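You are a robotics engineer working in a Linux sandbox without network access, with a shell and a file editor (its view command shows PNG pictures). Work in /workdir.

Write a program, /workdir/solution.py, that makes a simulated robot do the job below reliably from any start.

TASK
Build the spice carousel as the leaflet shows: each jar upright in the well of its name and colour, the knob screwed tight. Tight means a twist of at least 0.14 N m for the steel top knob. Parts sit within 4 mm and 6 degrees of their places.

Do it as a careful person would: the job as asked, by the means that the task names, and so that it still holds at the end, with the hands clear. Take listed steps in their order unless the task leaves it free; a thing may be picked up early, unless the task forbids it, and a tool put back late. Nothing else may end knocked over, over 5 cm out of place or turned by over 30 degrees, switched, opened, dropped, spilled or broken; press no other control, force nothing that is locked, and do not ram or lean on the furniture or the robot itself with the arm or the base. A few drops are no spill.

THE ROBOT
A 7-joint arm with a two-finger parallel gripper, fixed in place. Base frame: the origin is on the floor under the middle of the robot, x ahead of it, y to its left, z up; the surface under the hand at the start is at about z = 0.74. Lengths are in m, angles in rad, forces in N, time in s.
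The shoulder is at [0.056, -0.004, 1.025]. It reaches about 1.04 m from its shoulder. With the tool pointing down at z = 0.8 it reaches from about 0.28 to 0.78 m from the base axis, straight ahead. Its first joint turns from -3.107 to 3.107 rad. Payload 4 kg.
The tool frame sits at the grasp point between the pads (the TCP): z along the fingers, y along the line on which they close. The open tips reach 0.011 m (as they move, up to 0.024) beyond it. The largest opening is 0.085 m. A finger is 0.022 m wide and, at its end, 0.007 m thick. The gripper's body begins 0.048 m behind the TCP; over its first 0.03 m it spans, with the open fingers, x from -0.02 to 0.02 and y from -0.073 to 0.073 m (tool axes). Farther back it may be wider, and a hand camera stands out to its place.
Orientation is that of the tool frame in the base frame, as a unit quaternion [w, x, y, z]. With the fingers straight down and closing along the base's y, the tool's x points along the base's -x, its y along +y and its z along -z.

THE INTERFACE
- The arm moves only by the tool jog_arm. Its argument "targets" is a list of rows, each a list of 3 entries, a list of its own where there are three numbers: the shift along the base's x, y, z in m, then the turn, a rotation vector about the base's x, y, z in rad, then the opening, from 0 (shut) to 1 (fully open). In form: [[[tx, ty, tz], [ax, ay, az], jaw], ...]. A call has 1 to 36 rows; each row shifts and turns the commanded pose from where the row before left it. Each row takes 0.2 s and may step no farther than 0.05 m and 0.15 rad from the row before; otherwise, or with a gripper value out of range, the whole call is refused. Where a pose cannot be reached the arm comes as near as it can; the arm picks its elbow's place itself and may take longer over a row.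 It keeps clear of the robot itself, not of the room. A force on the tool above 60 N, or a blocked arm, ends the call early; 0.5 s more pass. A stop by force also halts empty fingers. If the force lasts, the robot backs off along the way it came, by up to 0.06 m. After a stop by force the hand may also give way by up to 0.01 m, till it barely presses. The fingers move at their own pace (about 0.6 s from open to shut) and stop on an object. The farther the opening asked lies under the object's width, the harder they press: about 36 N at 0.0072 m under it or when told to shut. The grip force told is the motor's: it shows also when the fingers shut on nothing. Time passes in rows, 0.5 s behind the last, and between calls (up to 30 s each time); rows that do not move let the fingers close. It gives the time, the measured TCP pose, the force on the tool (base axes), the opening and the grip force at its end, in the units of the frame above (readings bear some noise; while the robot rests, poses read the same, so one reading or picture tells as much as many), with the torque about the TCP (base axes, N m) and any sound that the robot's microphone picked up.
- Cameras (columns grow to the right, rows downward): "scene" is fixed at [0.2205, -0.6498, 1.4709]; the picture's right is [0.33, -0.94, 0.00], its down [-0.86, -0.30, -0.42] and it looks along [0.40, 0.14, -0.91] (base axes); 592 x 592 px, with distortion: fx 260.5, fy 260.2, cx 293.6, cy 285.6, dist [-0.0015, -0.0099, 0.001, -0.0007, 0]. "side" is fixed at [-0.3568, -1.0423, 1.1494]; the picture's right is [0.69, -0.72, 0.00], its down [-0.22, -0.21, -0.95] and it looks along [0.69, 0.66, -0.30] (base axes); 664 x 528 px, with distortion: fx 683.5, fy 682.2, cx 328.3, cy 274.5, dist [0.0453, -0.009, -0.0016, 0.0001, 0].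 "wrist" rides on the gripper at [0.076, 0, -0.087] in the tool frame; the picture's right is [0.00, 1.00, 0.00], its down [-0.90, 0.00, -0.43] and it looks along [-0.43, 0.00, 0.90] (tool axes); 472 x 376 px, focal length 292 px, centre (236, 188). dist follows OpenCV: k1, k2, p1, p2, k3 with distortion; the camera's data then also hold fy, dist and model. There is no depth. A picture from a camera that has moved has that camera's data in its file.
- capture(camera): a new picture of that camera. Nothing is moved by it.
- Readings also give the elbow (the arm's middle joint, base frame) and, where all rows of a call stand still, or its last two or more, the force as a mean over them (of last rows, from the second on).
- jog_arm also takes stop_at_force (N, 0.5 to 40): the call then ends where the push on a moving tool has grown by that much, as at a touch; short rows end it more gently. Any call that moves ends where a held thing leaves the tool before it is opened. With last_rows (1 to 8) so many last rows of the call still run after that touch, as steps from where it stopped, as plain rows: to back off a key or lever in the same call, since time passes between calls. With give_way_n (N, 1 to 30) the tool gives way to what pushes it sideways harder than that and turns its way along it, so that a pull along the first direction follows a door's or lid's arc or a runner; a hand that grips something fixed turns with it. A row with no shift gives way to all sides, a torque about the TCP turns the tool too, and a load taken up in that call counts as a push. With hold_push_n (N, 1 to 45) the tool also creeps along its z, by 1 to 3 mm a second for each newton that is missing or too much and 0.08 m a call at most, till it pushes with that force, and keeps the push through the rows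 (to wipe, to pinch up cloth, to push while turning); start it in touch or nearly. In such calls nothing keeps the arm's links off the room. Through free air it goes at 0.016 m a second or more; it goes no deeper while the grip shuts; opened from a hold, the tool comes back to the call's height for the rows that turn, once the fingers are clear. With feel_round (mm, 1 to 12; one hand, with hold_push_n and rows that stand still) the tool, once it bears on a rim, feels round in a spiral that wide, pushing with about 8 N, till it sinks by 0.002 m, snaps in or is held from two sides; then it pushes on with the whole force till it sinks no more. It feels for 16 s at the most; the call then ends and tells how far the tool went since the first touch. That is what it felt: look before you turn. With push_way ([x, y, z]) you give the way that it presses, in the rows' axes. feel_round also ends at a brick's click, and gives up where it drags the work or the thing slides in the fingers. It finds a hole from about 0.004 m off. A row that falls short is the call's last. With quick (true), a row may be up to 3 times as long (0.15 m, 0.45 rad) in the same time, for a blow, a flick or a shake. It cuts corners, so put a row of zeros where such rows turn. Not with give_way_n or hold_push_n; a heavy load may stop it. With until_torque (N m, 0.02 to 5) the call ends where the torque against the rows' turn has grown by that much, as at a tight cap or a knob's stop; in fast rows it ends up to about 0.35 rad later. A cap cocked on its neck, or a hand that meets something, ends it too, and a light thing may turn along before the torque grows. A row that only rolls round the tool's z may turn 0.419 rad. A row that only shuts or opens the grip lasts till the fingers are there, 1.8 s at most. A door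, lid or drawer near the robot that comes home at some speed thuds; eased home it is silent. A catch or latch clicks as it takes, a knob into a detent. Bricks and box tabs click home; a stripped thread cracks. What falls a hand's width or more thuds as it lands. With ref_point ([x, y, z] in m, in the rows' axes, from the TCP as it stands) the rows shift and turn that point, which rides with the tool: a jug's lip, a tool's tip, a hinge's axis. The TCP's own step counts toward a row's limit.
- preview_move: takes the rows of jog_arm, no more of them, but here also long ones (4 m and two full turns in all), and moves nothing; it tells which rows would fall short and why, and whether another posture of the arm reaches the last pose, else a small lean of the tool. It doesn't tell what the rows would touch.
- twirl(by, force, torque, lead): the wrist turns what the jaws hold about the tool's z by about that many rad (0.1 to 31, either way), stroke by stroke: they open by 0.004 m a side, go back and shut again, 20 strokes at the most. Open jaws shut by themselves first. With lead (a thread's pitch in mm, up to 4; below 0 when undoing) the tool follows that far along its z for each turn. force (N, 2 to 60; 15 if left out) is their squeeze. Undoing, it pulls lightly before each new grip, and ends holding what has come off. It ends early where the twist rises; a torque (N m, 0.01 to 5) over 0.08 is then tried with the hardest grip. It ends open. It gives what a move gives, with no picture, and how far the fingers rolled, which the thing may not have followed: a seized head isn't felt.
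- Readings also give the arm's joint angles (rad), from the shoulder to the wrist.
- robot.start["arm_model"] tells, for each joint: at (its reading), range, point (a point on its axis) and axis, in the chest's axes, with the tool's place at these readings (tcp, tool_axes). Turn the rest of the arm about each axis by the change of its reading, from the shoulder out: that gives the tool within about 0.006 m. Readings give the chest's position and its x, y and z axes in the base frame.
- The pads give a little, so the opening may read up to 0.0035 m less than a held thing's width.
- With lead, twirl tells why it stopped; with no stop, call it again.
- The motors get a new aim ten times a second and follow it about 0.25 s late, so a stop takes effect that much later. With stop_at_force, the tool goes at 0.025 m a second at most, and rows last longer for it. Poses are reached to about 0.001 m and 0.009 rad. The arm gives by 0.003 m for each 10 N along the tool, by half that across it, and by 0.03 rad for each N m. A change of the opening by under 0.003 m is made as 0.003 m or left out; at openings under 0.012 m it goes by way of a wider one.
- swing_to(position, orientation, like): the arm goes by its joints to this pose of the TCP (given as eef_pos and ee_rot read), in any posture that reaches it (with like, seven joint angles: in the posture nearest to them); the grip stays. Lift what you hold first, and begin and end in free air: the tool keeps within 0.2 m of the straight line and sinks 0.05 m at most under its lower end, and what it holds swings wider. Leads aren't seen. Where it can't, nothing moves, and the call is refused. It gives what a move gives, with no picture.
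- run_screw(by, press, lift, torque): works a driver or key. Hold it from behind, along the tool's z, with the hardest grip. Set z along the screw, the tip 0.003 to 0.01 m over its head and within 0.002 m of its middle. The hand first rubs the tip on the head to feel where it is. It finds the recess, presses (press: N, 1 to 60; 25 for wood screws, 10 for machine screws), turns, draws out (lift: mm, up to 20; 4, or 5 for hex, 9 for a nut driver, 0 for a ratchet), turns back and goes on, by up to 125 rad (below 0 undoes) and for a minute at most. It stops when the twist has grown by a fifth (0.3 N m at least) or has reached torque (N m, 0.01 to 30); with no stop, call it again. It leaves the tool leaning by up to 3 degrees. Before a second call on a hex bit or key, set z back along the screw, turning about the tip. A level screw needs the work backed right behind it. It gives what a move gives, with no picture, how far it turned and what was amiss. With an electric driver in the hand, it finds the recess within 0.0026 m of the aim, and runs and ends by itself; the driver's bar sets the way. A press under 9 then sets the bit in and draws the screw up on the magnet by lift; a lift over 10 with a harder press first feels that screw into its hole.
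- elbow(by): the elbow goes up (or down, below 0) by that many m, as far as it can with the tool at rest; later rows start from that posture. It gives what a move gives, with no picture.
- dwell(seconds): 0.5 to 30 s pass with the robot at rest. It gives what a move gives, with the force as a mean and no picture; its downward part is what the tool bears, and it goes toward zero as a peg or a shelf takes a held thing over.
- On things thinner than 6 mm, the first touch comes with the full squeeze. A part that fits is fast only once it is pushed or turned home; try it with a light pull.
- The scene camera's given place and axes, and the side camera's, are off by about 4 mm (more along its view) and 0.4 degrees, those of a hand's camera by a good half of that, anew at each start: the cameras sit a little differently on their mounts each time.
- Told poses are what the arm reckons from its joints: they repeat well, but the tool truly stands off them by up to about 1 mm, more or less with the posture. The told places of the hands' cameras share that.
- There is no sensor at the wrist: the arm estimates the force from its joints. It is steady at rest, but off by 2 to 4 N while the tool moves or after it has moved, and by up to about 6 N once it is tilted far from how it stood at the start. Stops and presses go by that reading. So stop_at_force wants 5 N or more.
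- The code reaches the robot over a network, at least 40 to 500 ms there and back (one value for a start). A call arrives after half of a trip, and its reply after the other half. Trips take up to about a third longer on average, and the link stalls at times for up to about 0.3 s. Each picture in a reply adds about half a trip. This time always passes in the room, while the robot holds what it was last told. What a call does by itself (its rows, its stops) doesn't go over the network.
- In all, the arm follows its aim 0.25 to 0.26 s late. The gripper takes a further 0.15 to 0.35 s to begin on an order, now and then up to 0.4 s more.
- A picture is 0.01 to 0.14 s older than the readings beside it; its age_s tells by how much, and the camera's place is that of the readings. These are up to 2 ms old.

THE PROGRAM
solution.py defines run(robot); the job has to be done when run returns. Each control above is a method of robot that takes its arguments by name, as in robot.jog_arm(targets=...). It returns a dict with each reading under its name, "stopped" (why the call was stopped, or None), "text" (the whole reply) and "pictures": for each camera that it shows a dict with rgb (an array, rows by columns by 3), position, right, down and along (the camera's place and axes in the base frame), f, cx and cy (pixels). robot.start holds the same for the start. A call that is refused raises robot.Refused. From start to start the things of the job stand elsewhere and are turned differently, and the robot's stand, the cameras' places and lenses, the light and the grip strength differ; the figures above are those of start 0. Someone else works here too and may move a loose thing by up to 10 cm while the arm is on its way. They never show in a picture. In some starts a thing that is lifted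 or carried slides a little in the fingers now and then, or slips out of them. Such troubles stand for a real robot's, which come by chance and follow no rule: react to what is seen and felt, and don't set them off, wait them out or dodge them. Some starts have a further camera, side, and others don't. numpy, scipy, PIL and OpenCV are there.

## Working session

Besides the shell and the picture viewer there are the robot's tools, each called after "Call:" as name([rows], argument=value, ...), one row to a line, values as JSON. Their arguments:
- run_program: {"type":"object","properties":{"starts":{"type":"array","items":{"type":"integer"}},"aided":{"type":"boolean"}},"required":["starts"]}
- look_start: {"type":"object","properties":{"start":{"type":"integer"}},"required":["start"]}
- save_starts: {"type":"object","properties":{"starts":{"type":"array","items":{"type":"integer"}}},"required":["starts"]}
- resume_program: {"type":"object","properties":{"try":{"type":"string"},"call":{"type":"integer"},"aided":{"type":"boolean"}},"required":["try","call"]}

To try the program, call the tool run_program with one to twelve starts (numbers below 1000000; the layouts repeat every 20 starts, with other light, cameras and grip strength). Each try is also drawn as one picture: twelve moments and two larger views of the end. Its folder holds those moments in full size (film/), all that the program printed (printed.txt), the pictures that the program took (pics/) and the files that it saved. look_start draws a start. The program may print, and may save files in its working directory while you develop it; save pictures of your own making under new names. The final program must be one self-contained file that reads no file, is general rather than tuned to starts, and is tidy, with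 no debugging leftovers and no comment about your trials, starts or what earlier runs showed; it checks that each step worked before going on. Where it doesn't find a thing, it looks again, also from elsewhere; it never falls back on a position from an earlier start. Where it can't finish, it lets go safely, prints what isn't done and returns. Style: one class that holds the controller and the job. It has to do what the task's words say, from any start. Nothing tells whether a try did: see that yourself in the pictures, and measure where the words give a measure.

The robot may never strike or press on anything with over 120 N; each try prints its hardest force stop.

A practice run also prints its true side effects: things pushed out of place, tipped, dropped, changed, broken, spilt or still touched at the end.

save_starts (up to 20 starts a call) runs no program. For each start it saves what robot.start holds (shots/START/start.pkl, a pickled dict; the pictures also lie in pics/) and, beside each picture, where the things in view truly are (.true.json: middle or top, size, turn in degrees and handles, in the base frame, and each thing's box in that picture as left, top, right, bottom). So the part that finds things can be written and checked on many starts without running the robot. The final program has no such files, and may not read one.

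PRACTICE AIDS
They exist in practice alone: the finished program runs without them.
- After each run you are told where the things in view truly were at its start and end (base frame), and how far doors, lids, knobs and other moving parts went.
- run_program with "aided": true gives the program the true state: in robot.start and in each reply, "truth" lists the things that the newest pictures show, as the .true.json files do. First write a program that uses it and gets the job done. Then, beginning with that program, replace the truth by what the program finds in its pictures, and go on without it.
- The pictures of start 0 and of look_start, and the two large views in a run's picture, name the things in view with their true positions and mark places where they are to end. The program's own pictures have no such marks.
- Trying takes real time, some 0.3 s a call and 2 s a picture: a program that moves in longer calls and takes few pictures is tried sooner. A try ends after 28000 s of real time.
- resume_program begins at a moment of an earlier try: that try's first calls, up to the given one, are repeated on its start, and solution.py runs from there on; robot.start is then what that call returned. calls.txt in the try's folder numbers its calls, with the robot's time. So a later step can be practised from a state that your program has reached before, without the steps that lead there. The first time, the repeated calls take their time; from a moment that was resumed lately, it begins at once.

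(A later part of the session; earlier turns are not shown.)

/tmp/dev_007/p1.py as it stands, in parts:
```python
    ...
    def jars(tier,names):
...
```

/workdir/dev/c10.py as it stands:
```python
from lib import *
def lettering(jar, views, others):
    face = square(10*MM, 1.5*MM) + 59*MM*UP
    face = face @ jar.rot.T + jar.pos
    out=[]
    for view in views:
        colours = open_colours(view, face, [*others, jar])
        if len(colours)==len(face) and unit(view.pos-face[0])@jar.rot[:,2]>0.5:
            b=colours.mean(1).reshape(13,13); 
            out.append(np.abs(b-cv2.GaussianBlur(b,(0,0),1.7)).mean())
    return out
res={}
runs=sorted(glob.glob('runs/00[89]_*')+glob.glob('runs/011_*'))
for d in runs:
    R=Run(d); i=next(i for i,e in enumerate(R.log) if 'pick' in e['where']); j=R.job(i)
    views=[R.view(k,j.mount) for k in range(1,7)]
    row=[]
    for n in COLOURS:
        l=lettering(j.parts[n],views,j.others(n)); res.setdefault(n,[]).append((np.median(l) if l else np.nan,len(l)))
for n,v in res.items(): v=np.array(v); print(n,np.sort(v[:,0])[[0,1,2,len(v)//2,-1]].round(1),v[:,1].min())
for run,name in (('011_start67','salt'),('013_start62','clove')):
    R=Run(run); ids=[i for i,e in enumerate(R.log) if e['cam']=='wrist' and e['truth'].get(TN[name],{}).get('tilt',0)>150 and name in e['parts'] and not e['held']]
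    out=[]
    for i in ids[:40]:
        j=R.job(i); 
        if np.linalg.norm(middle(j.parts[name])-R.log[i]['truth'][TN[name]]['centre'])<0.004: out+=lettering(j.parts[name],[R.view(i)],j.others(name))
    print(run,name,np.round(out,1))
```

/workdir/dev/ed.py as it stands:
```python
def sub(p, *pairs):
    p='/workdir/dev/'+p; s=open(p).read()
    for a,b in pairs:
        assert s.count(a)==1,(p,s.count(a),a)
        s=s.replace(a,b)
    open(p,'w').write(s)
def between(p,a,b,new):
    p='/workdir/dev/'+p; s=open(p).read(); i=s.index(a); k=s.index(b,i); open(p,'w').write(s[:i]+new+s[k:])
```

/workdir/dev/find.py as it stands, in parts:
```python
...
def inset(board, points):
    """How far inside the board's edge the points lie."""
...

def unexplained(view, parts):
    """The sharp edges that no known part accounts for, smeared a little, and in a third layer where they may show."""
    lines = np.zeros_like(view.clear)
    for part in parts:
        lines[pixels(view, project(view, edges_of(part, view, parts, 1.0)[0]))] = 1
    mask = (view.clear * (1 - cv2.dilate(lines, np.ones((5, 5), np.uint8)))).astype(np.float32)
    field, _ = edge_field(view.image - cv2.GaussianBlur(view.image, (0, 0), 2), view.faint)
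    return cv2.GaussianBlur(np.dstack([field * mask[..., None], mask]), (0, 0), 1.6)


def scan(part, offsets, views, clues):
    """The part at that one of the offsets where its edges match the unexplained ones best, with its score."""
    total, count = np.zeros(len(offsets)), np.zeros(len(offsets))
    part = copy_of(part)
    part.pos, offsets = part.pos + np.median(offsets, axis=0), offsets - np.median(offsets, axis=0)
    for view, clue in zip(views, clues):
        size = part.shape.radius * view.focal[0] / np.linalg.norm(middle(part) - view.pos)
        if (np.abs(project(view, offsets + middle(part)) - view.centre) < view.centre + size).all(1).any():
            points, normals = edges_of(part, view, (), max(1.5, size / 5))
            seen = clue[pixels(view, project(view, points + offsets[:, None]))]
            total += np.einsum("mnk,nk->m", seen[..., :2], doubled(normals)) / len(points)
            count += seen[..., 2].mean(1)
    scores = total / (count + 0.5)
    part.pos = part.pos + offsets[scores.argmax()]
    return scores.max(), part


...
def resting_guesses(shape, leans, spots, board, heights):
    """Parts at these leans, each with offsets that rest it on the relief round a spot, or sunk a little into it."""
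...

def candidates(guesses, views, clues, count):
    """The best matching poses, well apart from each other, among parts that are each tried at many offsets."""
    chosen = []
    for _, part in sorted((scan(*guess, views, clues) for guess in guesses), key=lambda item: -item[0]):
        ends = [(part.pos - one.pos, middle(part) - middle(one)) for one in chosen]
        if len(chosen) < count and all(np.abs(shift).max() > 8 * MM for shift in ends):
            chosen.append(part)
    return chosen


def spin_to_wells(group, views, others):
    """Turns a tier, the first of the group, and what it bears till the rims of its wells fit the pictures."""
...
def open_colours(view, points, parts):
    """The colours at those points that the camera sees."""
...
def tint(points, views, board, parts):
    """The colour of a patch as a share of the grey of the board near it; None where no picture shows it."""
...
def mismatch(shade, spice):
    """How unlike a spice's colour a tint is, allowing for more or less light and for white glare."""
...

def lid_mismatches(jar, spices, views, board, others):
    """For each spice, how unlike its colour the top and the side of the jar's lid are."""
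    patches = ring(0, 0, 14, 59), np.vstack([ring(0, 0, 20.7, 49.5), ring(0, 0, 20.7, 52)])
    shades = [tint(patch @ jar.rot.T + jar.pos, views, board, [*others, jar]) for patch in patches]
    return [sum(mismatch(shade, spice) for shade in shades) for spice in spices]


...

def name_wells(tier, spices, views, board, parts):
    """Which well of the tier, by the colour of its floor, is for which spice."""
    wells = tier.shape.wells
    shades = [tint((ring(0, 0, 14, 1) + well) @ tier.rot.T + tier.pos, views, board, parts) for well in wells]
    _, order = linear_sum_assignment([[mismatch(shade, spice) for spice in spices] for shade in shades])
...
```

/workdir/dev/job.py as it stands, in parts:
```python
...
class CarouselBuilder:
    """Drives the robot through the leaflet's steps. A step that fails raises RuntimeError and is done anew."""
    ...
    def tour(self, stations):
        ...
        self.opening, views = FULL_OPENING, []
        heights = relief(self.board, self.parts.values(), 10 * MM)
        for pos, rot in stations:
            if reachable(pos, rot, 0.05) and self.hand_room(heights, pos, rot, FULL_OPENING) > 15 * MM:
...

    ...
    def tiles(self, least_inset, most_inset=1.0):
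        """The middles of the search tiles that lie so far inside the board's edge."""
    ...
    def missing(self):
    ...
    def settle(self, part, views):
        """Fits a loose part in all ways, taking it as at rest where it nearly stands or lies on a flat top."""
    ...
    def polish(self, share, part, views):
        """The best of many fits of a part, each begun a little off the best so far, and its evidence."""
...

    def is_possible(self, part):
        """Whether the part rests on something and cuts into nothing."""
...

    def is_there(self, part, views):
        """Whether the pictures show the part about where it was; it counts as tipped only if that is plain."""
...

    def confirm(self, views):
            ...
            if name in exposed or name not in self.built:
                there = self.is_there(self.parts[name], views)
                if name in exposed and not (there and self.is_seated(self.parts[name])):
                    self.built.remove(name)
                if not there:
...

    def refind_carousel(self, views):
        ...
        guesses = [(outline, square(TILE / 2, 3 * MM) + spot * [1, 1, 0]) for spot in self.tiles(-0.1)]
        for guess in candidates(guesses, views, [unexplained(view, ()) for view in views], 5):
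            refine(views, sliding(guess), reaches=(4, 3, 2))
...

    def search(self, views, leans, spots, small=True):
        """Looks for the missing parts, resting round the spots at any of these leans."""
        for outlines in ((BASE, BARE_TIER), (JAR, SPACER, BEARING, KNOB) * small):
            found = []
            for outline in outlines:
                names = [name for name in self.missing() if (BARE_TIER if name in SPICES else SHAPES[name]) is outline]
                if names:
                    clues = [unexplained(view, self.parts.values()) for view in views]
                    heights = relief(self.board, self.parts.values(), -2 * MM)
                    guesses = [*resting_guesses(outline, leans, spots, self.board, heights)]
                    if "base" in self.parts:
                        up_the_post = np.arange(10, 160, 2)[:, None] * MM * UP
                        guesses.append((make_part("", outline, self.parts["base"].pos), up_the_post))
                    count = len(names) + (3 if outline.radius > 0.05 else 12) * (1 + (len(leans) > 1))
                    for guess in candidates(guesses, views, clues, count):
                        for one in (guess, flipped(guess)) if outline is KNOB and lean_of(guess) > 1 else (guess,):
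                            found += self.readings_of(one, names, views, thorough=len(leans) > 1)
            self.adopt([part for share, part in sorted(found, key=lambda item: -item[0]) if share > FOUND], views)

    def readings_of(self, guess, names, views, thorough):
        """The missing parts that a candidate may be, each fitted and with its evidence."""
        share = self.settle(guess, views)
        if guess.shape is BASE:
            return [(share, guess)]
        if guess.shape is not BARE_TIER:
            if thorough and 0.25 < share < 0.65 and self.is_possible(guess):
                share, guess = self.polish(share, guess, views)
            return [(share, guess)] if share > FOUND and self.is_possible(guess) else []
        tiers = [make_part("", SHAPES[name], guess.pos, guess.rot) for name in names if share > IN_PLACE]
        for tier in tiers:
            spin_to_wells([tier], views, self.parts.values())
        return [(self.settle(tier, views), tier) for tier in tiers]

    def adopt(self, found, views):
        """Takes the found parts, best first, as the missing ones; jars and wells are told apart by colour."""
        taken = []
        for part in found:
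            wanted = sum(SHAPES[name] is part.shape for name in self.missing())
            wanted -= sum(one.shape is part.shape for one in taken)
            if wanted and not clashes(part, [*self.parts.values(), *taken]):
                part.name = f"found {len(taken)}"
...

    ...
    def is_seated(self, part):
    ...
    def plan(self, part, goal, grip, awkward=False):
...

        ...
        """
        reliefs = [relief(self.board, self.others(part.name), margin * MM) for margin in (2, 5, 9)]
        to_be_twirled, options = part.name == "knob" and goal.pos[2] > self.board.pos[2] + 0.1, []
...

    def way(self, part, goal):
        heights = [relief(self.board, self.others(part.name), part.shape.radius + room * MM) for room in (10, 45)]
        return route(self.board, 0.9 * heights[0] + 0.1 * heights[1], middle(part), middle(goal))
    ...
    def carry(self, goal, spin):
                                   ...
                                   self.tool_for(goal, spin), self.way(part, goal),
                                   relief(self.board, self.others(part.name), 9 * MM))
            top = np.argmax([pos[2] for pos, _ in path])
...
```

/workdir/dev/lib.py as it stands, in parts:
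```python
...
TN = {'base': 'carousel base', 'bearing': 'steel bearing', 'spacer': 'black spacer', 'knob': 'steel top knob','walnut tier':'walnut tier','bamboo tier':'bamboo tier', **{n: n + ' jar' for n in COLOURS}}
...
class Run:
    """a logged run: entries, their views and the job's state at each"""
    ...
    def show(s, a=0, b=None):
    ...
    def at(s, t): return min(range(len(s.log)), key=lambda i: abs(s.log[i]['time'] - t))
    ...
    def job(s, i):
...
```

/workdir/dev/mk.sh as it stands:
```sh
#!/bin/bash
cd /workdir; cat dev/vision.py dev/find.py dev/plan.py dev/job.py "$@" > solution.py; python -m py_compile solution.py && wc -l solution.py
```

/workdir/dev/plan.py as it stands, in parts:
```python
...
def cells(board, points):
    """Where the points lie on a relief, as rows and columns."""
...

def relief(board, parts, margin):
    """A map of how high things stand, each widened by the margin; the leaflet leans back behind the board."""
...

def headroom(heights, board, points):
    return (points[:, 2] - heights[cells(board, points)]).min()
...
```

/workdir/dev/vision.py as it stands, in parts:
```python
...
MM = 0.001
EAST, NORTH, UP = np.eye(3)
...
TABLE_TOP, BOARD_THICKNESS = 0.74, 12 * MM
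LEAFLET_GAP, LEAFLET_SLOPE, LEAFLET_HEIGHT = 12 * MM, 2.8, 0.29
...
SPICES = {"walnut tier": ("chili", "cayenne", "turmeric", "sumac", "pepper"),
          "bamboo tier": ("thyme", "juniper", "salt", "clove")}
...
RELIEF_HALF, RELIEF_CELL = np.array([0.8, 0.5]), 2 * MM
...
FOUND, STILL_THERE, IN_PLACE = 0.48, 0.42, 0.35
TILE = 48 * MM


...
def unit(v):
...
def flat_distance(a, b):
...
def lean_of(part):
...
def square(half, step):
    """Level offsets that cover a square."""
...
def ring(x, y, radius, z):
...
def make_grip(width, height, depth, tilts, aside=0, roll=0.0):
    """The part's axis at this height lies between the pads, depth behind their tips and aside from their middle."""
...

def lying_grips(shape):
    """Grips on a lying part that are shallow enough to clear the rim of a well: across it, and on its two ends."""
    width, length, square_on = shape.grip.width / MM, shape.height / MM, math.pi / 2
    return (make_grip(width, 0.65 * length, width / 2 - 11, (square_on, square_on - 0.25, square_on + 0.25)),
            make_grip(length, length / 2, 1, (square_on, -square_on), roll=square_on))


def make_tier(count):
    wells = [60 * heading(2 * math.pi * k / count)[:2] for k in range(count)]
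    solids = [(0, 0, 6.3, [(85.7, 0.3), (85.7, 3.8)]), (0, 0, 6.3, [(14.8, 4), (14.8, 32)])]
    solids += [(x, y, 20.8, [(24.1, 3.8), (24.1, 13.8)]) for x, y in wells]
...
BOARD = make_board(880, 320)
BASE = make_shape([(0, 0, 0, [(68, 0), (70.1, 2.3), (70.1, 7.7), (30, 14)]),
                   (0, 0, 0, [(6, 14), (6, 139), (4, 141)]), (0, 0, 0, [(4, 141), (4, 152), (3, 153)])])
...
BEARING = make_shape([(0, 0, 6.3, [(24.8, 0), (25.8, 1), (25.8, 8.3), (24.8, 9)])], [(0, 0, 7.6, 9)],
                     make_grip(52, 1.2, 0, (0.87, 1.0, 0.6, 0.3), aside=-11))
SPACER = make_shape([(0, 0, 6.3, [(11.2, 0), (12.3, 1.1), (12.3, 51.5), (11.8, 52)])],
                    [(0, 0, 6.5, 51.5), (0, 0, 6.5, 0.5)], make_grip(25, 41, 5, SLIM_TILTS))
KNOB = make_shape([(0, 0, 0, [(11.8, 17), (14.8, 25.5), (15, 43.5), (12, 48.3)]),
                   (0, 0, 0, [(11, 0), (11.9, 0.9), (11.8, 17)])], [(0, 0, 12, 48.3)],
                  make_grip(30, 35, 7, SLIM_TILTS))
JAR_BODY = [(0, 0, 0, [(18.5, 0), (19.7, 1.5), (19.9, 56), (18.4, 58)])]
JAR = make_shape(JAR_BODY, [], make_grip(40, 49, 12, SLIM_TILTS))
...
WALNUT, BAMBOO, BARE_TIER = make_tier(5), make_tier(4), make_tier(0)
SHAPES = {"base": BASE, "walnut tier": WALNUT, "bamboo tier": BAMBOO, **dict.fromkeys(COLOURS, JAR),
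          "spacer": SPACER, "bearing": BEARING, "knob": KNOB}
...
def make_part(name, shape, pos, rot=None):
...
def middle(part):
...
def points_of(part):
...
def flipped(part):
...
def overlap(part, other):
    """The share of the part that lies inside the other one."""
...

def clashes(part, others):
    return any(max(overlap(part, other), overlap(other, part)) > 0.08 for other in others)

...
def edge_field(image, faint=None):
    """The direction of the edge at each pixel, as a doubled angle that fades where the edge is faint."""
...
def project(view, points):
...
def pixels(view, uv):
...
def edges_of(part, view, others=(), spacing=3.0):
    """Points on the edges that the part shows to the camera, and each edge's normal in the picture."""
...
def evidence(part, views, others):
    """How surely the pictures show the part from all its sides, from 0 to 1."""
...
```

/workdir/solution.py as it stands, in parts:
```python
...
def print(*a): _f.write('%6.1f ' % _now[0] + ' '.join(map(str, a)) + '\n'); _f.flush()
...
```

```bash
cd /workdir/dev; python3 - <<'EOF'
from ed import *
between('vision.py','def lying_grips(shape):','def make_tier','''def lying_grips(shape):
    """Grips on a fallen part that are shallow enough to clear the rim of a well: across it, and on its two ends."""
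    length, square_on, grips = shape.height / MM, math.pi / 2, []
    for share, tilts in ((0.65, (square_on, 1.3, 1.85, -2.2)), (0.88, (square_on, 1.3, 1.0)), (0.15, (-1.85, -2.15))):
        width = 2 * max(radius for _, _, z, radius in shape.slices / MM if abs(z - share * length) < 11)
        grips.append(make_grip(width, share * length, width / 2 - 11, tilts))
    return [*grips, make_grip(length, length / 2, 1, (square_on, -square_on), roll=square_on)]


''')
sub('vision.py',("[(0, 0, 12, 48.3)],\n","[(0, 0, 12, 48.3), (0, 0, 4.2, 0)],\n"))
between('plan.py','def relief(board','def headroom','''def relief_grid():
    return np.meshgrid(*(np.arange(-half, half + RELIEF_CELL / 2, RELIEF_CELL) for half in RELIEF_HALF))


def relief(board, parts, margin):
    """A map of how high things stand, each widened by the margin."""
    x, y = relief_grid()
    ground = board.pos[2] - BOARD_THICKNESS * ((np.abs(x) > BOARD.half[0]) | (np.abs(y) > BOARD.half[1]))
    columns = []
    for part in parts:
        centres, radii = part.shape.slices[:, :3] @ part.rot.T + part.pos, part.shape.slices[:, 3]
        columns += zip(centres[:, 2] + radii * math.sin(lean_of(part)), *cells(board, centres), radii)
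    tops = np.zeros(x.shape, np.float32)
    for top, row, column, radius in sorted(columns):
        cv2.circle(tops, (int(column), int(row)), round((radius + margin) / RELIEF_CELL), float(top), -1)
    return np.maximum(ground, tops)


def obstacles(board, parts, margin):
    """The relief together with the room that the leaflet may take, leaning back behind the board."""
    behind = -relief_grid()[1] - BOARD.half[1] - LEAFLET_GAP
    leaflet = board.pos[2] - BOARD_THICKNESS + np.clip(behind * LEAFLET_SLOPE, 0, LEAFLET_HEIGHT)
    return np.maximum(relief(board, parts, margin), leaflet)


''')
between('find.py','def unexplained(view','def scan(','''def without(view, parts):
    """The picture with the edges that these parts account for left out."""
    lines = np.zeros_like(view.clear)
    for part in parts:
        lines[pixels(view, project(view, edges_of(part, view, parts, 1.0)[0]))] = 1
    return Record(**{**vars(view), "clear": view.clear * (1 - cv2.dilate(lines, np.ones((5, 5), np.uint8)))})


def sharp_edges(view):
    """The picture's sharp edges, smeared a little, and in a third layer where they may show."""
    field, _ = edge_field(view.image - cv2.GaussianBlur(view.image, (0, 0), 2), view.faint)
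    mask = view.clear.astype(np.float32)
    return cv2.GaussianBlur(np.dstack([field * mask[..., None], mask]), (0, 0), 1.6)


''')
between('find.py','def lid_mismatches(','def name_wells','''def lettering(jar, views, others):
    """1 if the jar's top shows a name, -1 if it is as plain as a jar's bottom, 0 if no picture shows it."""
    face, contrasts = (square(10 * MM, 1.5 * MM) + 59 * MM * UP) @ jar.rot.T + jar.pos, []
    for view in views:
        colours = open_colours(view, face, others)
        if len(colours) == len(face) and unit(view.pos - face[0]) @ jar.rot[:, 2] > 0.4:
            brightness = colours.mean(1).reshape(math.isqrt(len(face)), -1)
            contrasts.append(np.abs(brightness - cv2.GaussianBlur(brightness, (0, 0), 1.7)).mean())
    return np.sign(np.median(contrasts) - LETTER_CONTRAST) if contrasts else 0


def lid_mismatches(jar, spices, views, board, others):
    """For each spice, how unlike its lid the top end of the jar looks."""
    patches = ring(0, 0, 14, 59), np.vstack([ring(0, 0, 20.7, 49.5), ring(0, 0, 20.7, 52)])
    shades = [tint(patch @ jar.rot.T + jar.pos, views, board, [*others, jar]) for patch in patches]
    named = lettering(jar, views, others)
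    return [sum(mismatch(shade, spice) for shade in shades) - 4 * named for spice in spices]


def name_jars(jars, spices, views, board, parts):
    """Names the jars by the colours of their lids, and sees at which end of each the lid is."""
    readings = [[jar, flipped(jar)] for jar in jars]
    costs = np.array([[lid_mismatches(one, spices, views, board, [part for part in parts if part is not jar])
                       for one in pair] for jar, pair in zip(jars, readings)])
    for row, column in zip(*linear_sum_assignment(costs.min(1))):
        jars[row].name, best = spices[column], readings[row][costs[row, :, column].argmin()]
        jars[row].pos, jars[row].rot = best.pos, best.rot


''')
sub('vision.py',("TILE = 48 * MM\n","TILE, LETTER_CONTRAST = 48 * MM, 2.9\n"))
between('job.py','    def search(self','    def adopt(self','''    def search(self, views, leans, spots, small=True):
        """Looks for the missing parts, resting round the spots at any of these leans."""
        for outlines in ((BASE, BARE_TIER), (JAR, SPACER, BEARING, KNOB) * small):
            found = []
            for outline in outlines:
                names = [name for name in self.missing() if (BARE_TIER if name in SPICES else SHAPES[name]) is outline]
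                if names:
                    rest = [without(view, self.parts.values()) for view in views]
                    heights = relief(self.board, self.parts.values(), -2 * MM)
                    guesses = [*resting_guesses(outline, leans, spots, self.board, heights)]
                    if "base" in self.parts:
                        up_the_post = np.arange(10, 160, 2)[:, None] * MM * UP
                        guesses.append((make_part("", outline, self.parts["base"].pos), up_the_post))
                    large, fallen = outline in (BASE, BARE_TIER), len(leans) > 1
                    for guess in candidates(guesses, rest, len(names) + (3 if large else 12) * (1 + fallen)):
                        found += self.as_large(guess, names, views) if large else self.as_small(guess, rest, fallen)
            self.adopt([part for share, part in sorted(found, key=lambda item: -item[0]) if share > FOUND], views)

    def as_large(self, guess, names, views):
        """A candidate as the base or as each of the missing tiers, fitted and with its evidence."""
        share = self.settle(guess, views)
        if guess.shape is BASE:
            return [(share, guess)]
        tiers = [make_part("", SHAPES[name], guess.pos, guess.rot) for name in names if share > IN_PLACE]
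        for tier in tiers:
            spin_to_wells([tier], views, self.parts.values())
        return [(self.settle(tier, views), tier) for tier in tiers]

    def as_small(self, guess, views, fallen):
        """The poses, with their evidence, that a small candidate may have; one among other parts takes more care."""
        fits = []
        for part in (guess, flipped(guess)) if fallen and guess.shape is KNOB else (guess,):
            share = self.settle(part, views)
            among_others = any(flat_distance(middle(part), one.pos) < one.shape.radius for one in self.parts.values())
            if fallen and among_others and share > 0.22 and self.is_possible(part, 0.2):
                share, part = self.polish(share, part, views)
            if share > FOUND and self.is_possible(part):
                fits.append((share, part))
        return fits

''')
between('job.py','    def is_possible(self','    def is_there(self','''    def is_possible(self, part, leeway=0.08):
        """Whether the part rests on something and cuts into nothing."""
        others, points = self.others(part.name), points_of(part)
        afloat = headroom(relief(self.board, others, 3 * MM), self.board, points) > 8 * MM
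        sunk = points[:, 2].min() < self.board.pos[2] - 8 * MM - BOARD_THICKNESS * (inset(self.board, points).min() < 0)
        return not (afloat or sunk or clashes(part, others, leeway))

''')
sub('vision.py',('''def clashes(part, others):
    return any(max(overlap(part, other), overlap(other, part)) > 0.08 for other in others)''','''def clashes(part, others, leeway=0.08):
    return any(max(overlap(part, other), overlap(other, part)) > leeway for other in others)'''))
sub('find.py',('''def candidates(guesses, views, clues, count):''','''def candidates(guesses, views, count):'''),
('''    chosen = []
    for _, part in sorted''','''    chosen, clues = [], [sharp_edges(view) for view in views]
    for _, part in sorted'''),
("where its edges match the unexplained ones best","where its edges match the pictures' best"))
sub('job.py',
("candidates(guesses, views, [unexplained(view, ()) for view in views], 5)","candidates(guesses, views, 5)"),
("large, fallen = outline in (BASE, BARE_TIER), len(leans) > 1","large, fallen = outline.radius > 0.05, len(leans) > 1"),
('''                there = self.is_there(self.parts[name], views)
                if name in exposed and not (there and self.is_seated(self.parts[name])):
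''','''                part = self.parts[name]
                there = self.is_there(part, views)
                if there and part.shape is JAR:
                    there = lettering(part, views, self.others(name)) >= 0
                if name in exposed and not (there and self.is_seated(part)):
'''),
("heights = relief(self.board, self.parts.values(), 10 * MM)\n        for pos","heights = obstacles(self.board, self.parts.values(), 10 * MM)\n        for pos"),
("reliefs = [relief(self.board, self.others(part.name), margin * MM) for margin in (2, 5, 9)]","reliefs = [obstacles(self.board, self.others(part.name), margin * MM) for margin in (2, 5, 9)]"),
("heights = [relief(self.board, self.others(part.name), part.shape.radius + room * MM) for room in (10, 45)]","heights = [obstacles(self.board, self.others(part.name), part.shape.radius + room * MM) for room in (10, 45)]"),
("                                   relief(self.board, self.others(part.name), 9 * MM))","                                   obstacles(self.board, self.others(part.name), 9 * MM))"))
EOF
cd ..; dev/mk.sh; grep -n "relief(" solution.py | cut -c1-150; cat > dev/c2.py <<'EOF'
from lib import *
CASES={'65':('011_start65',890,948.5,'knob',865),'64':('011_start64',457,517,'spacer',None),'70':('011_start70',440,505,'spacer',None),
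 '62b':('013_start62',896,960.5,'knob',None),'64b':('013_start64',1246,1307.5,'knob',None),'64c':('013_start64',1423.5,1443.5,'knob',1424),'63b':('013_start63',941,985,'salt',None),
 '67':('011_start67',925,990,'salt',None),'62c':('013_start62',712,735,'clove',None)}
def load_case(k):
    run,t0,t1,name,tj=CASES[k]; R=Run(run); ids=[i for i,e in enumerate(R.log) if t0<e['time']<=t1 and e['cam']=='wrist']
    j=R.job(R.at(tj) if tj else ids[-1]); j.parts.pop(name,None); j.held=None
    return R,ids,j,[R.view(i) for i in ids],name
EOF
cat > dev/c6.py <<'EOF'
from c2 import *
for k in sys.argv[1:]:
    R,ids,j,views,name=load_case(k); t=R.log[ids[-1]]['truth'][TN[name]]; c=np.array(t['centre'])+[0,0,0.001]; print('==',k,len(views),t['centre'],t['tilt'])
    nearby=[s for s in j.tiles(-TILE) if flat_distance(s,j.parts['base'].pos)<0.18]
    pol=CarouselBuilder.polish
    def p2(s,sh,p,v):
        r=pol(s,sh,p,v); print('   polish %.2f -> %.2f'%(sh,r[0]),((middle(r[1])-c)*1000).round(1),round(math.degrees(lean_of(r[1]))),s.is_possible(r[1])); return r
    j.polish=lambda *a: p2(j,*a)
    for args in (((0,),j.tiles(-TILE/2),True),((0,0.12,0.28,0.55,0.9,1.25,math.pi/2),nearby)):
        t0=time.time(); j.search(views,*args); p=j.parts.get(name); print(k,'%.0fs'%(time.time()-t0),p and (((middle(p)-c)*1000).round(1),p.rot[:,2].round(2),round(evidence(p,views,j.others(name)),2)),flush=True)
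    if p: pickle.dump((p.pos,p.rot),open(f'dev/true{k}.pkl','wb'))
EOF
grep -n "salt" runs/011_start67/out.txt | grep -E "INJECT|survey|Setback" | cut -c1-150
```

```text
1514 solution.py
743:def relief(board, parts, margin):
761:    return np.maximum(relief(board, parts, margin), leaflet)
973:        ground = relief(self.board, self.parts.values(), 10 * MM)[cells(self.board, centre)]
1031:        afloat = headroom(relief(self.board, others, 3 * MM), self.board, points) > 8 * MM
1085:                    heights = relief(self.board, self.parts.values(), -2 * MM)
1282:        snug, roomy = (relief(self.board, self.others(part.name), part.shape.radius + room * MM) for room in (35, 70))
1:   0.0 INJECTIONS {'bamboo tier': (False, 0.86), 'walnut tier': (False, 0.19), 'pepper': (False, 0.56), 'salt': (False, 0.92)}
239: 881.7   INJECT drop salt at [ 0.467 -0.514  0.897] post [ 0.432 -0.46   0.754]
240: 884.6 Setback: the salt slipped out of the fingers
247: 944.5   survey bearing [ 0.432 -0.46   0.768] err[1.1 0.2 2.1] tilt 0/0; salt [ 0.501 -0.447  0.882] err[-0.1  1.   1.6] tilt 110/70 (85.7s)
```

```bash
cd /workdir; ls; ls dev; wc -l dev/vision.py dev/find.py dev/plan.py dev/job.py solution.py; ls runs | tail -30
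```

```text
__pycache__
dev
layouts.txt
pics
runs
shots
solution.py
start0
v
_state.py
a1.py
a2.py
a3.py
a4.py
a5.py
a6.py
a7.py
a8.py
a9.py
b1.py
b2.py
b3.py
b4.py
b5.py
base.py
c1.py
c10.py
c2.py
c3.py
c4.py
c5.py
c6.py
c7.py
c8.py
c9.py
cal1.pkl
cal13.pkl
cal16.pkl
cal2.pkl
cal3.pkl
cal7.pkl
cand64.pkl
cand65.pkl
cand70.pkl
data.py
dbg.py
e1.py
e2.py
e3.py
ed.py
f.sh
find.py
fit0.py
geo.py
inj.py
job.py
keep012
lib.py
m0.npy
mk.sh
p1.py
p2.py
plan.py
res.py
sheet.py
solution_run012.py
sum.sh
t1.py
t2.py
t3.py
t4.py
t5.py
thyme.pkl
true64.pkl
true65.pkl
true70.pkl
tune.py
tv.py
vision.py
   483 dev/vision.py
   184 dev/find.py
   136 dev/plan.py
   711 dev/job.py
  1514 solution.py
  3028 total
009_start58
010_start49
011_start60
011_start61
011_start62
011_start63
011_start64
011_start65
011_start66
011_start67
011_start68
011_start70
012_start100
012_start101
012_start102
012_start103
012_start104
012_start105
012_start106
012_start107
012_start108
012_start109
013_start61
013_start62
013_start63
013_start64
013_start65
013_start66
013_start68
013_start70
```

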